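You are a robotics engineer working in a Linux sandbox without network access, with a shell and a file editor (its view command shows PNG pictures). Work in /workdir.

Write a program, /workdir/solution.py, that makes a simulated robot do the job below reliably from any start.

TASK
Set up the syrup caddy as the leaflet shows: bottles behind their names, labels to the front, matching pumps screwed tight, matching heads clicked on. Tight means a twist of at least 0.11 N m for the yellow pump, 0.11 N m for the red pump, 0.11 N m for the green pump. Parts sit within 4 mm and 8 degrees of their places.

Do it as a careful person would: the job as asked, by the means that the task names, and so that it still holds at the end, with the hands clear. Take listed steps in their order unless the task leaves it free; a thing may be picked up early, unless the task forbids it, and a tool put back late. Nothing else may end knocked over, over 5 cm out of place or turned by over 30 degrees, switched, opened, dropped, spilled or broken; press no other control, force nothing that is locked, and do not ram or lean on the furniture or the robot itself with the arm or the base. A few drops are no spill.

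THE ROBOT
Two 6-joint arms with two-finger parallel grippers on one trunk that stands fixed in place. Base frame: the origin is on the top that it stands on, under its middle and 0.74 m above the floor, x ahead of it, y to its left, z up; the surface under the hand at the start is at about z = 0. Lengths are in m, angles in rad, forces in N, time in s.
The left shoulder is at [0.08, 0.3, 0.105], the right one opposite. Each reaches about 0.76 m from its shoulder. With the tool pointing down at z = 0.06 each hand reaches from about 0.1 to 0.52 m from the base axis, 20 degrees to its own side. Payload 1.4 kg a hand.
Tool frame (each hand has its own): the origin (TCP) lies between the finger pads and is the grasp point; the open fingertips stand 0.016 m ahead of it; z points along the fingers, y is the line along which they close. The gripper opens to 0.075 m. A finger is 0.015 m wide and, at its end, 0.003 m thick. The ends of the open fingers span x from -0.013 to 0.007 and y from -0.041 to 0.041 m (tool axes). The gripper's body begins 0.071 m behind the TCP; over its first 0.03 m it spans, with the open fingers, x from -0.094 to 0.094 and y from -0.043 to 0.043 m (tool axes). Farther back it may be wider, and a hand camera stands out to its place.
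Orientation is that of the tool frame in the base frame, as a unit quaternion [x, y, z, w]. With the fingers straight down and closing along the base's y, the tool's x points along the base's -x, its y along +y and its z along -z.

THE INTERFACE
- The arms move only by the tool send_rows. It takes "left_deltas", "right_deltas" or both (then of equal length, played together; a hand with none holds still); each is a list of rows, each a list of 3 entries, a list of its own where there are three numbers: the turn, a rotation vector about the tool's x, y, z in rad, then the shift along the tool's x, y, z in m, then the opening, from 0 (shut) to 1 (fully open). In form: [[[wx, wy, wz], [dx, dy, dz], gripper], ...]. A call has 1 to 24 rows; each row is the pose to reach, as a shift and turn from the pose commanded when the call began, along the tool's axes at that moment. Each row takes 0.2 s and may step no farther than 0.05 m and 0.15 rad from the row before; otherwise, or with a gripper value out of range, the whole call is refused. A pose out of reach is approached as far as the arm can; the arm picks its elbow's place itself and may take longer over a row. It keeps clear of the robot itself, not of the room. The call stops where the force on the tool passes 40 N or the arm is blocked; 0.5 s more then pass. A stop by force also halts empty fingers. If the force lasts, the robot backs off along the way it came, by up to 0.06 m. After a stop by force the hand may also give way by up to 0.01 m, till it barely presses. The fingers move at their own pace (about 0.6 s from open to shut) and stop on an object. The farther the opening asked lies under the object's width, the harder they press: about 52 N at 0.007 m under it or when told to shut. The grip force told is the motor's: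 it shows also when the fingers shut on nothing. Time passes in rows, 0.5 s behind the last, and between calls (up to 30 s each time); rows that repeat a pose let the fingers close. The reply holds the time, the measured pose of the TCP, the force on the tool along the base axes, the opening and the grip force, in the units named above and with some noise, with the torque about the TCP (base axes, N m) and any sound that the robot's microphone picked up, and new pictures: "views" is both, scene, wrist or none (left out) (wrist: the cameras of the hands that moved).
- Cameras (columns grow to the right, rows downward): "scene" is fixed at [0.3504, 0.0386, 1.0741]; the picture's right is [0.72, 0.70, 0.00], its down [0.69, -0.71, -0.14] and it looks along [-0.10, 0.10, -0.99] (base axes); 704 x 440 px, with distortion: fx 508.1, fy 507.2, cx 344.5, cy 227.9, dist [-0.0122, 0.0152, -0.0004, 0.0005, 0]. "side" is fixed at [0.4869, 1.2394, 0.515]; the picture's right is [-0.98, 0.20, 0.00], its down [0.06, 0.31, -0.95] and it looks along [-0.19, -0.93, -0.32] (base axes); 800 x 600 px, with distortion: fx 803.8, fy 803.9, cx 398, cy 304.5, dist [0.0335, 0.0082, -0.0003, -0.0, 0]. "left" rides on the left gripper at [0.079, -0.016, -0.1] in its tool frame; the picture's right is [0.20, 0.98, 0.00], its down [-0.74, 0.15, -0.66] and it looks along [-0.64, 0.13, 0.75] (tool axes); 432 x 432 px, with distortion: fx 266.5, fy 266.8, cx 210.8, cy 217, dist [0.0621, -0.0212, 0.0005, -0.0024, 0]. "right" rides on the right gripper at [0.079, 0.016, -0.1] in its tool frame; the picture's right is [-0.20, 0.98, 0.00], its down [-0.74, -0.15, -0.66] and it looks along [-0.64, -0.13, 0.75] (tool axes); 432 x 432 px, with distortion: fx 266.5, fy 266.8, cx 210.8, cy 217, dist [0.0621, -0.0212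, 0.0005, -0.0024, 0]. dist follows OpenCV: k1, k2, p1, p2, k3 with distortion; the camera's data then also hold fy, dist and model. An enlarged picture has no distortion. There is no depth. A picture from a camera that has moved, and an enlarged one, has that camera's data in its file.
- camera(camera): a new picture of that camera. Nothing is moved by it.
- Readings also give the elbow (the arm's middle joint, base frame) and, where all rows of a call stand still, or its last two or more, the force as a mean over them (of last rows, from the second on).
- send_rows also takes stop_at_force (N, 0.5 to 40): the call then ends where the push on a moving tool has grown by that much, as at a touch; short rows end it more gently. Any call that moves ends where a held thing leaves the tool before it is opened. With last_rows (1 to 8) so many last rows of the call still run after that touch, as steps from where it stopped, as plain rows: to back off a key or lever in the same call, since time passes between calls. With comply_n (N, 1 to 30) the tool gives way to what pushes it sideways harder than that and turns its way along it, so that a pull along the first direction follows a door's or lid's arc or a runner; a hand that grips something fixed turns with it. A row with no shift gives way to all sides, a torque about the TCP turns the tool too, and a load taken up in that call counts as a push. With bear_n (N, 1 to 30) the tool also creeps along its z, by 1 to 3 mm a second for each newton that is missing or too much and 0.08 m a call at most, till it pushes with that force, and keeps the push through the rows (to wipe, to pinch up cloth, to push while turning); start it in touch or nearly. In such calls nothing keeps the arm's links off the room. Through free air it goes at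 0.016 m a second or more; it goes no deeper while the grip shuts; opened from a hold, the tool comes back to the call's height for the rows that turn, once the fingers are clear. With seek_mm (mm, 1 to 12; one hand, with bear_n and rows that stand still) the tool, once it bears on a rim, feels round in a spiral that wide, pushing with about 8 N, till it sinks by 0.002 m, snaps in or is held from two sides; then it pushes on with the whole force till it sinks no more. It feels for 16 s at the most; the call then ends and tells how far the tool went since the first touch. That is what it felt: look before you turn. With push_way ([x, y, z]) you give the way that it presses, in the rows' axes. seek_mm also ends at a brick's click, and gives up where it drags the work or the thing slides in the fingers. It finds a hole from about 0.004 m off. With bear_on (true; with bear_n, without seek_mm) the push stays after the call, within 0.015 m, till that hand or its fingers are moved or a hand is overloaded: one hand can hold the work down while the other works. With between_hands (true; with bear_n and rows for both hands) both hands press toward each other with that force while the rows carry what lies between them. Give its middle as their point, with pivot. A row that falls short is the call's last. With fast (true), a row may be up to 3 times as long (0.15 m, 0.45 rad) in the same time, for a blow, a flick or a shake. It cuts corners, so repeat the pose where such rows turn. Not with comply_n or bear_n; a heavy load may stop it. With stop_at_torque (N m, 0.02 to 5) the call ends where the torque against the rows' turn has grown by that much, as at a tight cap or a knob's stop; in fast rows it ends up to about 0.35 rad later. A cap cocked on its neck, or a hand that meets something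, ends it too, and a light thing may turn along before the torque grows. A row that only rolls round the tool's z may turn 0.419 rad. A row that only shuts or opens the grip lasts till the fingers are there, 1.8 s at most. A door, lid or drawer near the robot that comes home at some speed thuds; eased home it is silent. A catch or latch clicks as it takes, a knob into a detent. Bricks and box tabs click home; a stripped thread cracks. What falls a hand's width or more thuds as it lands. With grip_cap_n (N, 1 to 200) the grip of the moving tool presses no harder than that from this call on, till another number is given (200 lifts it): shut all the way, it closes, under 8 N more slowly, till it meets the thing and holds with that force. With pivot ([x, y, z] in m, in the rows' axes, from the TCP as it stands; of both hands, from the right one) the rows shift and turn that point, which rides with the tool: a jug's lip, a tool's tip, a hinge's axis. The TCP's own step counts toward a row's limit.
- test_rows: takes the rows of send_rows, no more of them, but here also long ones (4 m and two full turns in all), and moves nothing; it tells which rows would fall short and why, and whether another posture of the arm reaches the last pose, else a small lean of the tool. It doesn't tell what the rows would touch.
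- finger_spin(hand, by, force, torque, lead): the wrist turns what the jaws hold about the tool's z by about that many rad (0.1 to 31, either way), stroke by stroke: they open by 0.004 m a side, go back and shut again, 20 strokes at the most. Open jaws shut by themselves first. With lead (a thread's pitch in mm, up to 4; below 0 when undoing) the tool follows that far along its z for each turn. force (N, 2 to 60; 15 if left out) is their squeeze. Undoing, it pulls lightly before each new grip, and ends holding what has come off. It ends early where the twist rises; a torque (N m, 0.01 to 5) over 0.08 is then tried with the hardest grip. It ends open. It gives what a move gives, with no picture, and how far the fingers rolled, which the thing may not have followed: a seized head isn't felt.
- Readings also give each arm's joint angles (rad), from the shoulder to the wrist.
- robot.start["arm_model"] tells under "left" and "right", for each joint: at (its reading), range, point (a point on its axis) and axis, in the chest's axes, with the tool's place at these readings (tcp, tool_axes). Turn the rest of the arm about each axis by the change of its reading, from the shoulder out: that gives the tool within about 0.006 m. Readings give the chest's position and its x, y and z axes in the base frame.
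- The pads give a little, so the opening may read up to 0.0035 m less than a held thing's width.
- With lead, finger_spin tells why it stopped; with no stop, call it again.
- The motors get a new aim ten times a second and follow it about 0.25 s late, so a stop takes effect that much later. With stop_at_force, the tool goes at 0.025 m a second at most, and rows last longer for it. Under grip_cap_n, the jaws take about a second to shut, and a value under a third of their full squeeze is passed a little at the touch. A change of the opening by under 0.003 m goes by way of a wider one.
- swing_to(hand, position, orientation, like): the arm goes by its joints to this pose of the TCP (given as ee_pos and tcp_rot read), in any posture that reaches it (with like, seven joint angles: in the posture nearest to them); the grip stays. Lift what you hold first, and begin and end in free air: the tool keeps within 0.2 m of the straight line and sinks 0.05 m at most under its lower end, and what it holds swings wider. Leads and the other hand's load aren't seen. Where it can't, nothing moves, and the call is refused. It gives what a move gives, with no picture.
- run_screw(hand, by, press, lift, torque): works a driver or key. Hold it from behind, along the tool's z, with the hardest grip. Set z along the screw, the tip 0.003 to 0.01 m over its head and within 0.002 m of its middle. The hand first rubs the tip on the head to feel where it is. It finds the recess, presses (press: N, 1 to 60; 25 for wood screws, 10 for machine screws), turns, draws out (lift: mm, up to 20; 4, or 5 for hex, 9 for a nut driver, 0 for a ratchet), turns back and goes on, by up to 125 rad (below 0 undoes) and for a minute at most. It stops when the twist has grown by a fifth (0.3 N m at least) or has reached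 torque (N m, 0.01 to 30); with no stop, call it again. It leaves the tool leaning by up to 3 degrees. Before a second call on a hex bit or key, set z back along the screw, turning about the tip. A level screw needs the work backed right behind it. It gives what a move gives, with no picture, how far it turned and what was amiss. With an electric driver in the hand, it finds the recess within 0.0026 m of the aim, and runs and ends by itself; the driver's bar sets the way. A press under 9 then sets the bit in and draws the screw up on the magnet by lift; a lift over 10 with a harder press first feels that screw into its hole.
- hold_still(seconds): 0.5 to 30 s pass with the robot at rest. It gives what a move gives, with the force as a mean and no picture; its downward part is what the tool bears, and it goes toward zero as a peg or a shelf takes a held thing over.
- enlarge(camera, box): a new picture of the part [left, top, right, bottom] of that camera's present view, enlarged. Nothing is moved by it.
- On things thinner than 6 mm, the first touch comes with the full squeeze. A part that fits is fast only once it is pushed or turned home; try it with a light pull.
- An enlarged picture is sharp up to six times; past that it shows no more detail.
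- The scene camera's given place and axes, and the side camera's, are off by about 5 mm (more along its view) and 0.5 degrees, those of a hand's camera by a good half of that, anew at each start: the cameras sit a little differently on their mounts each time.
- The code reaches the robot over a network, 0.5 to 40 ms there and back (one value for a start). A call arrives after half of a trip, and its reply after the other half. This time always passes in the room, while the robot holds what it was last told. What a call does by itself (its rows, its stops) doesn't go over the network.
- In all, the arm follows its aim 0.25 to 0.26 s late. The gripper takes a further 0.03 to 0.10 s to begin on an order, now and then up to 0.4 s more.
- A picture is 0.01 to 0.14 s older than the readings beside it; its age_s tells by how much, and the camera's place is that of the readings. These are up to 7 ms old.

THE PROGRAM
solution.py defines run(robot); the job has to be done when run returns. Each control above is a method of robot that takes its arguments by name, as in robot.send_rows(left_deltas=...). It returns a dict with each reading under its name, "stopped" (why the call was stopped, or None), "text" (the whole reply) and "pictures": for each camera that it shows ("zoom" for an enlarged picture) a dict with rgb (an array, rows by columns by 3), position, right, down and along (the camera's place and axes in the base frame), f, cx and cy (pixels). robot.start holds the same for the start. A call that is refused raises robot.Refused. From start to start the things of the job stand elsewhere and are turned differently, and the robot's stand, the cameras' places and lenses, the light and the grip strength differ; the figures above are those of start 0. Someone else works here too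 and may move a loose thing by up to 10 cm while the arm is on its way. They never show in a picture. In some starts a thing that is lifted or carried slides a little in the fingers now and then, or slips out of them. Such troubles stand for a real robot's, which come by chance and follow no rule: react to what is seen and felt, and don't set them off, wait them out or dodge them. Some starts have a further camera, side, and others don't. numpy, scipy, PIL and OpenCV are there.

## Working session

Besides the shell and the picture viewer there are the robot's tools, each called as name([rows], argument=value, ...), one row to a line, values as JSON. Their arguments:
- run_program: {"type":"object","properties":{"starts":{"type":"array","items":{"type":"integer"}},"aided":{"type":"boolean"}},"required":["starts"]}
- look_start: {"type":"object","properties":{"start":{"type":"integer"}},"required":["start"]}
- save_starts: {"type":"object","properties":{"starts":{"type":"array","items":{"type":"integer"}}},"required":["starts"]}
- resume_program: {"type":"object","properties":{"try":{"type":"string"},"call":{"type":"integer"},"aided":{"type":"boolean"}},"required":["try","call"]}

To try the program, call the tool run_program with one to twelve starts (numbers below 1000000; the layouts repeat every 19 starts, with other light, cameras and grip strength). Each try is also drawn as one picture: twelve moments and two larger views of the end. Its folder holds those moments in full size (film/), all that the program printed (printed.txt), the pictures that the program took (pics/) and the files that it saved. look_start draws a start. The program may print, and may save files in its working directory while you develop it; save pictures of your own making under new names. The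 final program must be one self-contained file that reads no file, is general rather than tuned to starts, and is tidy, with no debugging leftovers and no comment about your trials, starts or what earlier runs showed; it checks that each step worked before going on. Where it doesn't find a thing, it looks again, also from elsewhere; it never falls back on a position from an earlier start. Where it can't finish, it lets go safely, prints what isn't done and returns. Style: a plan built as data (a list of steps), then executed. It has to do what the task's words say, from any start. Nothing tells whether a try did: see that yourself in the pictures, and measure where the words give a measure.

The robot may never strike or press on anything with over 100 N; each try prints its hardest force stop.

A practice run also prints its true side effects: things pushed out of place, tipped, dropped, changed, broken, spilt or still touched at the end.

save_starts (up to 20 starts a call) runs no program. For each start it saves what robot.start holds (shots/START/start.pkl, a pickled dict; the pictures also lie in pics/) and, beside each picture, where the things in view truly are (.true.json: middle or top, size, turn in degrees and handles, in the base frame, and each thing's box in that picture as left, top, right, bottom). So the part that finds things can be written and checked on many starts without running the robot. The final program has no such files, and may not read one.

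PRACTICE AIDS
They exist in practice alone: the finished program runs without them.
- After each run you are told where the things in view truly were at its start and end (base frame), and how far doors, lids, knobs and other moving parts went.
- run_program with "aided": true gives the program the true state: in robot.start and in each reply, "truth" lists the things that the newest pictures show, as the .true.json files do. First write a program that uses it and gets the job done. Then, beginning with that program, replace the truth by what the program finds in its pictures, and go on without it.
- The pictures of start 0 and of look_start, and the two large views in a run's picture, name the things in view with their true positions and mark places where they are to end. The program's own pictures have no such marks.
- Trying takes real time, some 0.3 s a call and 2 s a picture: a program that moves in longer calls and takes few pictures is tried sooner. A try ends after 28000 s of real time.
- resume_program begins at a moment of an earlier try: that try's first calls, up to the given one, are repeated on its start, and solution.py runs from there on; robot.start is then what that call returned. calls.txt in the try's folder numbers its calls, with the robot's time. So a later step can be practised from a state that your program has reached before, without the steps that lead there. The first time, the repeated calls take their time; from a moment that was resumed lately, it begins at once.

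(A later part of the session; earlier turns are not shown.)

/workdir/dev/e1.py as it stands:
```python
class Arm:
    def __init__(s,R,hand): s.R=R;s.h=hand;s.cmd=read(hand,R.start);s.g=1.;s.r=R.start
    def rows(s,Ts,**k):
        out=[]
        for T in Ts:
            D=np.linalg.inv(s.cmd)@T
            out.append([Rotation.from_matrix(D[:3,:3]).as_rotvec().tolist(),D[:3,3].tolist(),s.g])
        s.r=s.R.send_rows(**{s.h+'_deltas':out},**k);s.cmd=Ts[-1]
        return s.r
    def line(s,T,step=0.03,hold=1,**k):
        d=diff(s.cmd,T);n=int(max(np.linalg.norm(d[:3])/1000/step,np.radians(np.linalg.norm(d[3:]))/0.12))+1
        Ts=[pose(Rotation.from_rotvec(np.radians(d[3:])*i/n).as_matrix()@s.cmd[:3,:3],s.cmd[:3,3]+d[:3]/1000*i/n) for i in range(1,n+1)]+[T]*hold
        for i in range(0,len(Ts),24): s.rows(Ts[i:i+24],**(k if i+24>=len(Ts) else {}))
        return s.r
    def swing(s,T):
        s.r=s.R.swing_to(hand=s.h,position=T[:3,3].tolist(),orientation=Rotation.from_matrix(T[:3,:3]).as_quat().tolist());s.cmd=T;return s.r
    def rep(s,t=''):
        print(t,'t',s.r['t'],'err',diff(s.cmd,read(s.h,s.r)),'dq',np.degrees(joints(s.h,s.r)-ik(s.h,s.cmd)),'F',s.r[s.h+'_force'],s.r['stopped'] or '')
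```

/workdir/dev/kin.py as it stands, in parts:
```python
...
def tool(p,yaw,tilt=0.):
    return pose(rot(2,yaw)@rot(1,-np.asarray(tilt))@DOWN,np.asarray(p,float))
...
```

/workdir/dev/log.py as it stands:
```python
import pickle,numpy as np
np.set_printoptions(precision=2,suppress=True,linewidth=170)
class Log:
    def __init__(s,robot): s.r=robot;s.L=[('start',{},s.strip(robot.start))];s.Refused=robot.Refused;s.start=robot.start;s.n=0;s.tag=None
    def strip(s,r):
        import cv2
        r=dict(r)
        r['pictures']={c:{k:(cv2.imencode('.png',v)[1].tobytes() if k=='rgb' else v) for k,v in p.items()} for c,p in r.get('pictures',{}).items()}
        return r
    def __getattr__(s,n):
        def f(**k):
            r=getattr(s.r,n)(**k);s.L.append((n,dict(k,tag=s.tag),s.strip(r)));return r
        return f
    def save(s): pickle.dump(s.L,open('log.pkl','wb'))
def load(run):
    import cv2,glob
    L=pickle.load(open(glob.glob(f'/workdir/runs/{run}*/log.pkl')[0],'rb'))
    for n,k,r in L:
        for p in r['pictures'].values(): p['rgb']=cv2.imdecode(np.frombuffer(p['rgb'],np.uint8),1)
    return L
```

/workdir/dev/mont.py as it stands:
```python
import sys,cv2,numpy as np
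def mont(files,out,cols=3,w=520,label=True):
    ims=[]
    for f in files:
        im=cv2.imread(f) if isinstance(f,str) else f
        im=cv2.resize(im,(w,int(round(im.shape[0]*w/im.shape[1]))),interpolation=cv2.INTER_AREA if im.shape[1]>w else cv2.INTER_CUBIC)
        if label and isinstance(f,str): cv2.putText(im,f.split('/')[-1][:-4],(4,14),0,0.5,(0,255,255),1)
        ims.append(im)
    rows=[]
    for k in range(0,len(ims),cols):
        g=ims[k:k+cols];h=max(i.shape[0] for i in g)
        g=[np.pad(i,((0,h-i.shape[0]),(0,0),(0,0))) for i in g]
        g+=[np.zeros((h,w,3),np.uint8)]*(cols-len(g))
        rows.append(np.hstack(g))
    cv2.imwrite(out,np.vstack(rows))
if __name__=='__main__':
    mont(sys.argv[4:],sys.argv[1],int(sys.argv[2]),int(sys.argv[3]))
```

```bash
cd /workdir; grep -v -E "^(left|right|chest)" runs/005_start0/printed.txt | head -62 | cut -c1-200; ls runs/005_start0/pics/*png | head -40 | tr '\n' ' '; python3 dev/mont.py dev/m.png 5 320 $(ls runs/005_start0/pics/*png | tail -n +5 | head -20)
```

```text
zero t 0.8 err [ 0.1 -0.2  0.   0.   0.   0. ] dq [ 0.    0.05  0.01 -0.1  -0.04 -0.  ] F [0.1, 0.8, 0.8] 
zero t 1.5 err [ 0.1 -0.2  0.   0.   0.   0. ] dq [ 0.    0.05  0.01 -0.1  -0.04 -0.  ] F [0.1, -0.1, -0.3] 
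up t 2.6 err [ 2.8  -0.3  -0.8   0.   -1.83  0.01] dq [ 0.   -1.22  1.73 -2.31 -0.04 -0.  ] F [0.6, -0.2, 0.2] 
t: 2.6
up t 4.0 err [ 2.1   0.1  -0.4  -0.54  0.66 -0.3 ] dq [ 0.4   1.01 -0.88  0.56 -0.63 -0.5 ] F [1.3, 0.5, -0.9] 
swing t 4.8 err [ 4.    0.   -0.3   0.15 -0.04  0.68] dq [ 0.27  0.78 -0.64 -0.19  0.17  0.35] F [0.4, -0.7, 0.5] 
t: 4.8
[-38.23   8.31  91.16  81.13  -0.23  20.83] t 6.4 err [-1.79  4.34  0.97  0.44 -0.24  0.04] dq [ 0.24 -0.8   0.63  0.17  0.53 -0.03] F [-1.5, 1.8, -1.0] 
[-38.36   7.74  88.31  80.36   2.06  29.75] t 7.5 err [-2.26  2.45  0.04  0.03  0.8  -0.17] dq [ 0.26 -0.12  0.27  0.43 -0.44 -0.35] F [-0.4, 1.8, -1.4] 
[-58.27 -24.15 107.09  76.66  16.03  36.61] t 9.0 err [ 0.29 -2.02  1.95 -0.2   0.25  0.17] dq [ 0.17  0.54 -0.81  0.23 -0.44  0.11] F [0.6, 0.0, 0.4] 
[-28.92 -21.48  98.99  83.28  -9.51 -25.38] t 11.0 err [-0.4   0.22 -1.15  0.31 -0.59  0.1 ] dq [-0.47 -0.64  0.82 -0.66  0.7   0.4 ] F [-1.4, -0.2, -2.2] 
[-46.     6.91  91.02  81.47  -3.13 -79.16] t 13.9 err [-0.69  0.83 -0.72 -0.45  0.34  0.51] dq [ 0.28 -0.32  0.36 -0.17 -0.47  0.15] F [-1.2, 1.0, -0.9] 
[-13.06 -30.36 114.17  78.79 -22.86 -51.11] t 16.7 err [ 3.89  0.53  2.73  0.63 -0.49 -0.45] dq [-0.12  0.73 -0.95 -0.01  0.58 -0.57] F [0.8, -0.5, 1.8] 
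[-31.8   10.19  86.15  84.59  -1.23  52.85] t 20.2 err [-0.73  0.95  1.24 -0.47 -0.35 -0.18] dq [ 0.17 -0.8   0.66 -0.37 -0.25 -0.36] F [-1.1, 1.1, 0.0] 
[-45.15   9.87  87.96  79.59  -3.2  -51.2 ] t 24.5 err [ 2.2   0.71 -1.48  0.79  0.15  0.58] dq [ 0.17  0.73 -0.59  0.33  0.41  0.38] F [0.6, -0.4, 0.4] 
[-21.98 -24.01 105.61  79.18 -13.93 -34.63] t 26.7 err [ 2.94 -1.12  1.1   0.34 -0.4  -0.43] dq [-0.42  0.52 -0.53 -0.28  0.42 -0.27] F [0.8, -0.2, 0.4] 
[-27.85   6.76  93.21  83.38  -5.4   58.14] t 30.2 err [-1.11  0.99 -0.66  0.03 -0.41 -0.5 ] dq [-0.17 -0.57  0.7  -0.47  0.2  -0.33] F [-2.7, -0.2, -1.3] 
[-42.16   2.67  92.69  76.92   3.46  24.03] t 32.5 err [ 1.06 -0.7  -0.96  0.15  1.01  0.83] dq [ 0.34  0.94 -0.67  0.6  -0.59  0.49] F [1.2, 0.5, 0.7] 
[-43.92   0.37  96.57  73.    -1.98 -11.04] t 34.5 err [ 2.59  1.   -0.94  0.62 -0.    0.8 ] dq [ 0.2   0.61 -0.37  0.22  0.56  0.55] F [1.0, 0.1, 0.7] 
[-42.97   2.5   96.24  77.17  11.22  69.83] t 37.6 err [-1.69 -0.91  1.77 -0.66 -0.27 -0.46] dq [-0.12 -0.72  0.36 -0.4  -0.33 -0.33] F [-0.1, 0.4, -0.1] 
[-24.69  -5.51  96.83  85.61 -17.4  -79.83] t 42.4 err [-1.55  0.37 -0.81  0.35  0.01  0.02] dq [-0.29 -0.28  0.46 -0.12  0.4   0.31] F [-1.7, -0.7, -1.5] 
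[-39.52   6.16  87.17  82.37  -0.73  -9.63] t 44.9 err [-1.3   0.64 -0.4  -0.49  0.05 -0.27] dq [ 0.11 -0.54  0.72 -0.38 -0.46 -0.4 ] F [-1.8, 1.4, -0.7] 
[-31.27  -4.88 102.23  74.53 -16.73 -63.64] t 47.2 err [ 1.21 -1.31  0.23  0.78 -0.04  0.11] dq [-0.64  0.7  -0.71  0.19  0.82  0.62] F [1.5, -0.1, 1.5] 
[-41.95  -2.08  93.87  81.13   0.55   4.41] t 49.8 err [-0.62  0.64 -0.38 -0.2   0.15 -0.04] dq [ 0.12 -0.21  0.33 -0.12 -0.25 -0.12] F [-0.8, 0.6, -1.7] 
[-54.89 -34.55 113.89  76.69  10.65  22.57] t 51.1 err [-0.23  1.01  1.7   0.19  0.43 -0.06] dq [ 0.57  0.23 -0.62  0.61 -0.44 -0.46] F [1.0, -0.1, 1.1] 
[-65.62  -7.43  95.25  85.13  20.34  70.38] t 53.1 err [-0.94  1.4  -1.28 -0.16  0.24 -0.34] dq [ 0.13 -0.47  0.78 -0.44 -0.33 -0.48] F [0.3, 1.7, -2.8] 
[-45.02  -3.63  92.09  82.48   6.13  33.8 ] t 54.4 err [-0.97 -0.29 -0.95 -0.07 -0.47  0.13] dq [-0.36 -0.5   0.73 -0.49  0.35  0.52] F [-1.2, 0.3, -1.2] 
[-41.25  -5.82 101.45  74.82  -6.57 -34.23] t 57.2 err [ 1.46 -1.47  0.21  0.3  -0.    0.15] dq [-0.18  0.61 -0.55  0.07  0.28  0.31] F [-0.4, -1.2, 0.9] 
[-48.06  -2.14  92.49  81.49  10.37  51.44] t 60.3 err [-0.65 -0.29 -0.54 -0.56  0.05 -0.27] dq [ 0.05 -0.38  0.62 -0.47 -0.39 -0.22] F [-0.1, 1.1, -0.7] 
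small steps
 t 62.5 err [-1.1   1.1   0.8   0.09 -0.4   0.09] dq [-0.11 -0.49  0.35 -0.    0.3   0.2 ] F [-2.1, 0.7, -0.6] 
0 1 [  29.84    2.04 -122.9 ]  t 63.2 err [-0.44  0.44  0.9   0.09 -0.4   0.09] dq [-0.11 -0.33  0.1   0.02  0.3   0.2 ] F [-1.5, 0.2, -1.9] 
0 1 [  29.77    2.11 -123.  ]  t 63.9 err [ 0.41 -0.21  1.    0.09 -0.4   0.09] dq [-0.11 -0.11 -0.15  0.05  0.3   0.21] F [-0.9, -0.9, -1.2] 
0 1 [  29.77    2.11 -122.9 ]  t 64.6 err [ 1.17 -0.87  0.9   0.09 -0.4   0.09] dq [-0.11  0.11 -0.4   0.08  0.3   0.21] F [-0.7, -0.5, 0.8] 
0 1 [  29.77    2.11 -122.9 ]  t 65.3 err [ 1.92 -1.52  0.9   0.09 -0.4   0.09] dq [-0.12  0.33 -0.64  0.11  0.3   0.21] F [0.4, -0.6, 1.1] 
0 1 [  31.12    1.99 -121.8 ]  t 66.0 err [ 1.58 -1.38 -0.2   0.32 -0.12  0.09] dq [-0.12  0.55 -0.55  0.13  0.3   0.21] F [0.9, -0.4, 1.3] 
0 1 [  32.53    2.09 -120.9 ]  t 66.8 err [ 1.33 -1.03 -1.1   0.51  0.05  0.09] dq [-0.12  0.77 -0.5   0.16  0.3   0.21] F [1.2, -1.2, -0.2] 
0 -1 [  32.53    2.09 -120.8 ]  t 67.5 err [ 0.58 -0.38 -1.2   0.51  0.05  0.09] dq [-0.12  0.55 -0.26  0.13  0.3   0.27] F [1.1, -0.5, -0.3] 
0 -1 [  32.56    2.73 -120.7 ]  t 68.2 err [ 0.22  0.78 -1.3   0.51  0.05  0.09] dq [-0.06  0.33 -0.01  0.11  0.3   0.09] F [0.2, -0.5, -0.2] 
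0 -1 [  32.49    2.66 -120.7 ]  t 68.9 err [-0.53  1.33 -1.3   0.51  0.05  0.09] dq [-0.06  0.11  0.23  0.08  0.3   0.09] F [-0.2, -0.1, -0.5] 
0 -1 [  32.49    2.66 -120.7 ]  t 69.7 err [-1.29  1.99 -1.3   0.51  0.05  0.09] dq [-0.06 -0.11  0.48  0.05  0.3   0.09] F [-0.2, 0.1, -1.2] 
0 -1 [  31.44    2.51 -121.6 ]  t 70.4 err [-1.34  1.84 -0.4   0.36 -0.01  0.09] dq [-0.05 -0.33  0.5   0.02  0.3   0.09] F [-1.9, 1.7, -1.4] 
0 -1 [  30.43    2.72 -122.3 ]  t 71.1 err [-1.2   2.    0.3   0.17 -0.19  0.09] dq [-0.05 -0.49  0.46 -0.    0.3   0.09] F [-0.5, 1.3, -1.3] 
0 -1 [  29.01    2.77 -122.5 ]  t 71.8 err [-0.86  1.76  0.5   0.13 -0.29  0.09] dq [-0.05 -0.37  0.43 -0.04  0.3   0.09] F [-2.4, 1.1, -1.2] 
0 -1 [  27.51    2.87 -122.2 ]  t 72.5 err [-0.41  1.51  0.2   0.13 -0.29  0.09] dq [-0.05 -0.42  0.39 -0.07  0.3   0.09] F [-1.4, 1.2, -2.1] 
1 1 [  27.51    2.87 -122.2 ]  t 73.2 err [-1.07  0.76  0.2   0.13 -0.29  0.09] dq [-0.24 -0.42  0.39 -0.07  0.3   0.27] F [-1.6, 1.1, -0.5] 
1 1 [  27.47    3.44 -122.2 ]  t 74.0 err [-1.32  0.4   0.2   0.13 -0.29  0.09] dq [-0.19 -0.42  0.4  -0.07  0.3   0.23] F [-1.6, 0.5, -0.9] 
1 1 [  27.53    4.58 -122.1 ]  t 74.7 err [-1.28  0.54  0.1   0.13 -0.29  0.09] dq [-0.27 -0.42  0.4  -0.07  0.3   0.36] F [-0.8, 0.4, -0.4] 
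1 1 [  27.65    5.93 -122.3 ]  t 75.4 err [-1.13  0.89  0.3   0.13 -0.29  0.09] dq [-0.17 -0.43  0.4  -0.07  0.3   0.2 ] F [-1.6, -0.1, -0.8] 
1 1 [  27.6     6.64 -122.3 ]  t 76.1 err [-1.29  0.63  0.3   0.13 -0.29  0.09] dq [-0.18 -0.43  0.41 -0.07  0.3   0.33] F [-1.4, 0.8, -0.7] 
1 1 [  27.39    7.61 -122.4 ]  t 76.8 err [-1.14  0.48  0.4   0.13 -0.29  0.09] dq [-0.14 -0.44  0.42 -0.07  0.3   0.29] F [-1.6, 0.2, -1.3] 
1 -1 [  27.32    7.54 -122.4 ]  t 77.6 err [-0.49  1.13  0.4   0.13 -0.29  0.09] dq [ 0.05 -0.43  0.41 -0.07  0.3   0.1 ] F [-1.0, -0.4, -0.3] 
1 -1 [  27.29    7.04 -122.5 ]  t 78.3 err [-0.13  1.49  0.5   0.13 -0.29  0.09] dq [ 0.12 -0.43  0.4  -0.07  0.3  -0.09] F [-1.1, -0.4, -0.1] 
1 -1 [  27.52    6.84 -122.2 ]  t 79.0 err [ 0.22  2.24  0.2   0.13 -0.29 -0.02] dq [ 0.19 -0.42  0.28 -0.07  0.3  -0.16] F [-0.7, 0.1, -0.9] 
1 -1 [  27.32    6.62 -122.1 ]  t 79.7 err [ 0.88  2.7   0.1   0.09 -0.4  -0.02] dq [ 0.32 -0.42  0.28 -0.18  0.3  -0.34] F [0.2, 0.9, 0.3] 
1 -1 [  27.36    6.05 -122.5 ]  t 80.5 err [ 1.13  3.06  0.5   0.13 -0.29  0.09] dq [ 0.39 -0.3   0.28 -0.07  0.3  -0.42] F [-1.4, 0.7, -0.6] 
1 -1 [  27.24    4.7  -122.2 ]  t 81.2 err [ 0.99  2.71  0.2   0.09 -0.4   0.09] dq [ 0.35 -0.3   0.28 -0.07  0.3  -0.32] F [0.5, -0.4, -0.7] 
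1 -1 [  27.05    3.41 -122.5 ]  t 81.9 err [ 0.94  2.37  0.5   0.09 -0.4   0.09] dq [ 0.36 -0.3   0.27 -0.07  0.3  -0.33] F [-0.6, 0.2, -0.6] 
1 -1 [  27.07    2.06 -122.4 ]  t 82.6 err [ 0.7   2.12  0.4   0.13 -0.29  0.09] dq [ 0.26 -0.3   0.27 -0.07  0.3  -0.29] F [-0.9, 1.3, -0.7] 
2 1 [  26.92    2.19 -122.4 ]  t 83.3 err [ 0.9   2.12  1.4   0.13 -0.29  0.09] dq [ 0.32 -0.29  0.03  0.16  0.3  -0.29] F [-0.4, 1.2, 0.4] 
2 1 [  26.74    1.82 -122.3 ]  t 84.0 err [ 0.8   1.72  2.3   0.09 -0.4   0.09] dq [ 0.26 -0.28 -0.21  0.28  0.3  -0.17] F [0.4, 1.3, -0.3] 
2 1 [  26.31    1.79 -121.8 ]  t 84.8 err [ 1.1   1.42  2.8   0.09 -0.4   0.09] dq [ 0.26 -0.27 -0.33  0.33  0.3  -0.11] F [0.6, 0.8, 0.3] 
runs/005_start0/pics/000_left.png runs/005_start0/pics/000_right.png runs/005_start0/pics/000_scene.png runs/005_start0/pics/000_side.png runs/005_start0/pics/006_left.png runs/005_start0/pics/008_left.png runs/005_start0/pics/009_left.png runs/005_start0/pics/010_left.png runs/005_start0/pics/011_zoom.png runs/005_start0/pics/012_left.png runs/005_start0/pics/014_left.png runs/005_start0/pics/015_left.png runs/005_start0/pics/017_left.png runs/005_start0/pics/018_zoom.png runs/005_start0/pics/019_left.png runs/005_start0/pics/021_left.png runs/005_start0/pics/022_left.png runs/005_start0/pics/024_left.png runs/005_start0/pics/025_zoom.png runs/005_start0/pics/026_left.png runs/005_start0/pics/028_left.png runs/005_start0/pics/029_left.png runs/005_start0/pics/031_left.png runs/005_start0/pics/032_zoom.png runs/005_start0/pics/033_left.png runs/005_start0/pics/034_left.png runs/005_start0/pics/036_left.png runs/005_start0/pics/037_left.png runs/005_start0/pics/038_zoom.png runs/005_start0/pics/039_left.png runs/005_start0/pics/041_left.png 
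```

View /workdir/dev/m.png

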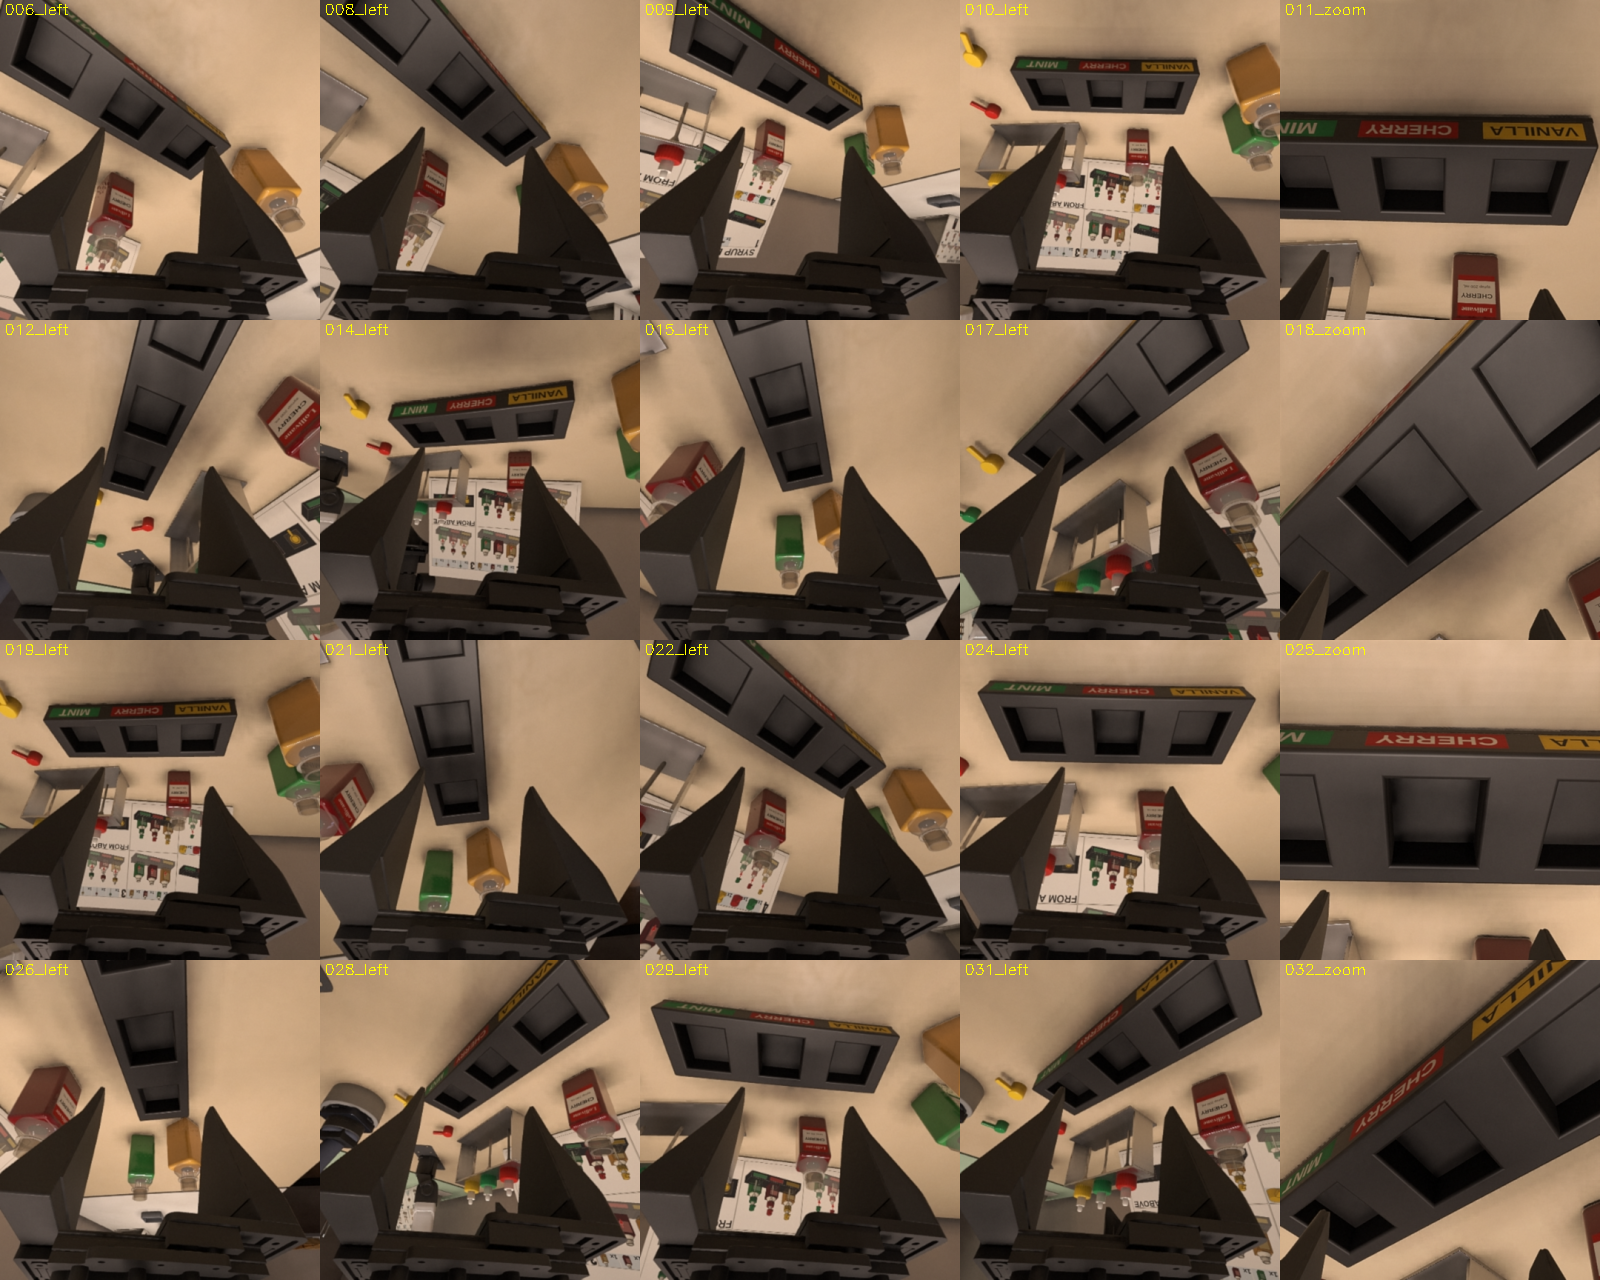

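```bash
cd /workdir; cat > dev/rect.py <<'E'
import json,cv2,numpy as np
def loadpic(f):
    p=json.load(open(f+'.json'));p['rgb']=cv2.imread(f+'.png')[:,:,::-1].copy();return p
def proj(p,X):
    R=np.array([p['right'],p['down'],p['along']]);c=(X-np.array(p['position']))@R.T
    x=c[...,:2]/c[...,2:]
    if 'dist' in p:
        k1,k2,p1,p2,_=p['dist'];r2=(x*x).sum(-1,keepdims=True);a,b=x[...,:1],x[...,1:]
        x=x*(1+k1*r2+k2*r2*r2)+np.concatenate([2*p1*a*b+p2*(r2+2*a*a),p1*(r2+2*b*b)+2*p2*a*b],-1)
    return x*[p['f'],p.get('fy',p['f'])]+[p['cx'],p['cy']]
def rect(p,o,u,v,ur,vr,s=6,step=10,gain=1.5):
    U,V=np.meshgrid(np.arange(ur[0],ur[1],1/s),np.arange(vr[1],vr[0],-1/s))
    X=np.array(o)+U[...,None]*np.array(u)/1000+V[...,None]*np.array(v)/1000
    m=proj(p,X).astype(np.float32)
    im=cv2.remap(p['rgb'],m[...,0],m[...,1],cv2.INTER_CUBIC)[:,:,::-1]
    im=np.clip(im*float(gain),0,255).astype(np.uint8);ov=im.copy()
    for a in range(ur[0]//step*step,ur[1],step):
        x=int(round((a-ur[0])*s));cv2.line(ov,(x,0),(x,9999),(255,255,0),1);cv2.putText(im,str(a),(x+1,10),0,0.35,(255,255,255),1)
    for a in range(vr[0]//step*step,vr[1],step):
        y=int(round((vr[1]-a)*s));cv2.line(ov,(0,y),(9999,y),(255,255,0),1);cv2.putText(im,str(a),(0,y-1),0,0.35,(255,255,255),1)
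    return cv2.addWeighted(im,0.7,ov,0.3,0)
def face(p,xy,*a,**k):
    d=np.array(xy)-np.array(p['position'][:2]);d/=np.linalg.norm(d)
    return rect(p,[*xy,0],[d[1],-d[0],0],[0,0,1],*a,**k)
E
cat > dev/x2.py <<'E'
def run(robot):
    R=Log(robot);A=Arm(R,'left');B=Arm(R,'right')
    tr={t['name']:t for t in robot.start['truth']}
    def zoom(cam,X,k=6):
        p=robot.start['pictures'][cam];u=proj(p,np.array(X));h,w=p['rgb'].shape[:2]
        u=np.clip(u,[w/2/k,h/2/k],[w-w/2/k,h-h/2/k])
        R.enlarge(camera=cam,box=[u[0]-w/2/k,u[1]-h/2/k,u[0]+w/2/k,u[1]+h/2/k])
    try:
        T=A.cmd.copy();T[2,3]+=0.025;A.line(T)
        A.line(tool([0.33,0.3,0.25],0,0.4))
        for c in('side','scene'):
            for n in('small cherry bottle','small vanilla bottle','green pump','syrup caddy','red pump head'): zoom(c,tr[n]['centre'],6 if n!='syrup caddy' else 3.5)
        for c,X in(('side',[0.33,0.3,0.3]),('scene',[0.33,0.3,0.3])): zoom(c,X,2)
        A.line(tool([0.1,0.55,0.25],1.4,0.4))
        R.camera(camera='scene')
        for n in('syrup caddy','small vanilla bottle'): zoom('scene',tr[n]['centre'],4)
        R.camera(camera='side')
    finally: R.save()
E
cat dev/kin.py dev/log.py dev/e1.py dev/rect.py dev/x2.py > solution.py
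```

```text
(no output)
```

run_program(starts=[15], aided=true)

```text
start 15: the program ran to its end; ended at 6 s after 19 calls; force stops 0; side effects: none; picture: runs/006_start15/film.png
truly, at the start (base frame, m): small vanilla bottle middle [0.379, 0.327, 0.062], turned -131.0 degrees; small cherry bottle middle [0.449, 0.057, 0.062], turned 37.0 degrees; small mint bottle middle [0.538, 0.132, 0.062], turned -34.0 degrees; yellow pump middle [0.304, -0.113, 0.089], turned -142.0 degrees; yellow pump head middle [0.096, 0.072, 0.011], turned -161.0 degrees; red pump middle [0.402, -0.037, 0.089], turned -142.0 degrees; red pump head middle [0.104, -0.051, 0.011], turned -81.0 degrees; green pump middle [0.353, -0.075, 0.089], turned -142.0 degrees; green pump head middle [0.019, -0.106, 0.011], turned -166.0 degrees; syrup caddy middle [0.279, 0.11, 0.018], turned -135.0 degrees; pump stand middle [0.353, -0.075, 0.056], turned -142.0 degrees; syrup leaflet middle [0.526, -0.16, 0.133], turned -137.0 degrees
truly, at the end (base frame, m): small vanilla bottle middle [0.379, 0.327, 0.062], turned -131.0 degrees; small cherry bottle middle [0.449, 0.057, 0.062], turned 37.0 degrees; small mint bottle middle [0.538, 0.132, 0.062], turned -34.0 degrees; yellow pump middle [0.304, -0.113, 0.089], turned -142.0 degrees; yellow pump head middle [0.096, 0.072, 0.011], turned -161.0 degrees; red pump middle [0.402, -0.037, 0.089], turned -142.0 degrees; red pump head middle [0.104, -0.051, 0.011], turned -81.0 degrees; green pump middle [0.353, -0.075, 0.089], turned -142.0 degrees; green pump head middle [0.019, -0.106, 0.011], turned -166.0 degrees; pump stand middle [0.353, -0.075, 0.056], turned -142.0 degrees; syrup leaflet middle [0.526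, -0.16, 0.133], turned -137.0 degrees
```

```bash
cd /workdir; ls runs; python3 dev/mont.py dev/m.png 4 400 $(ls runs/006*/pics/*png | tail -n +5 | head -20)
```

```text
002_start1
003_start1
005_start0
006_start15
```

View /workdir/dev/m.png

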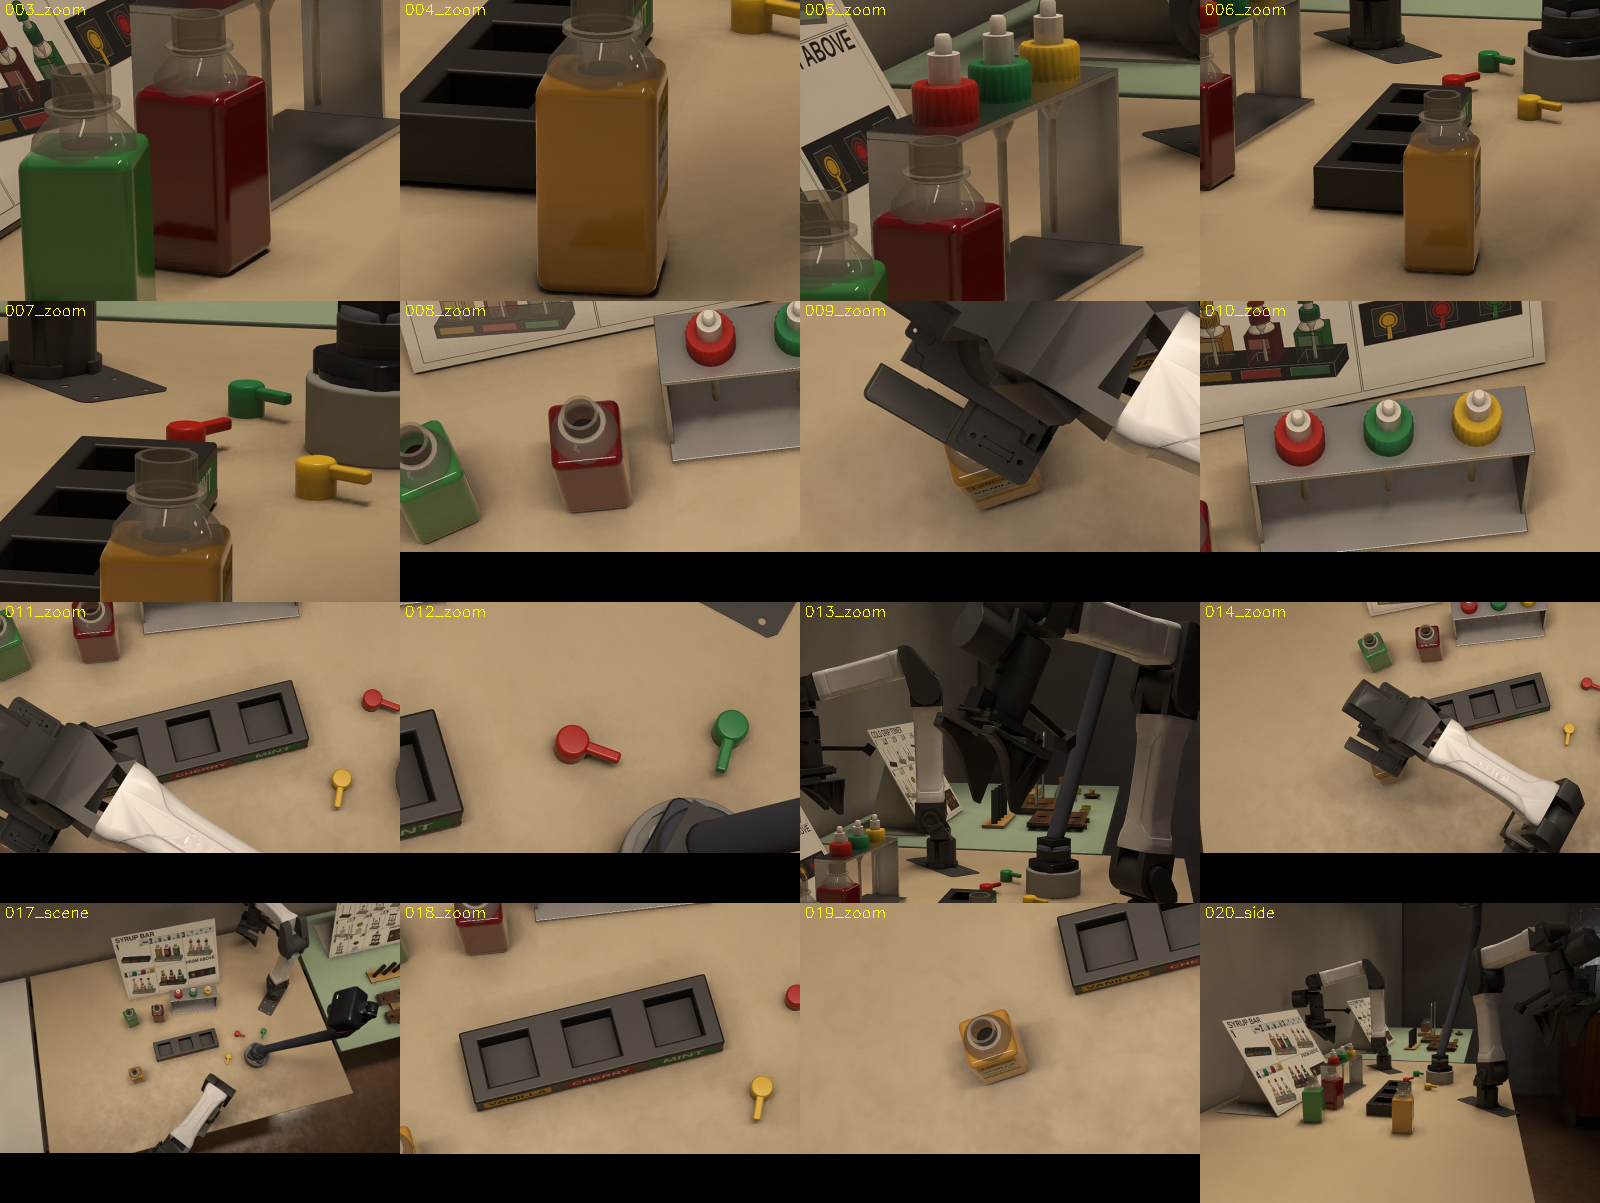

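```bash
cd /workdir; cat > dev/t.py <<'E'
import sys;sys.path.insert(0,'dev')
from rect import *
d='runs/006_start15/pics/'
a=face(loadpic(d+'005_zoom'),[0.402,-0.037],(-40,30),(60,175),6,gain=1.8)
b=face(loadpic(d+'006_zoom'),[0.379,0.327],(-45,45),(-20,140),6,gain=1.8)
c=face(loadpic('runs/002_start1/pics/004_zoom'),[0.583,-0.22],(-35,35),(0,175),6,gain=1.8)
e=face(loadpic(d+'007_zoom'),[0.096,0.072],(-30,50),(-15,35),6,gain=1.8)
u=np.array([-1,-1,0])/2**.5;v=np.array([1,-1,0])/2**.5
f=rect(loadpic(d+'018_zoom'),[0.279,0.11,0.036],u,v,(-160,160),(-60,60),5,gain=1.8)
H=1050
pad=lambda i,h,w:np.pad(i,((0,h-i.shape[0]),(0,w-i.shape[1]),(0,0)))
top=np.hstack([pad(np.vstack([pad(a,a.shape[0],480),e]),H,480),pad(b,H,540),pad(c,H,580)])
cv2.imwrite('dev/m.png',np.vstack([top,f]))
E
python3 dev/t.py
```

```text
(no output)
```

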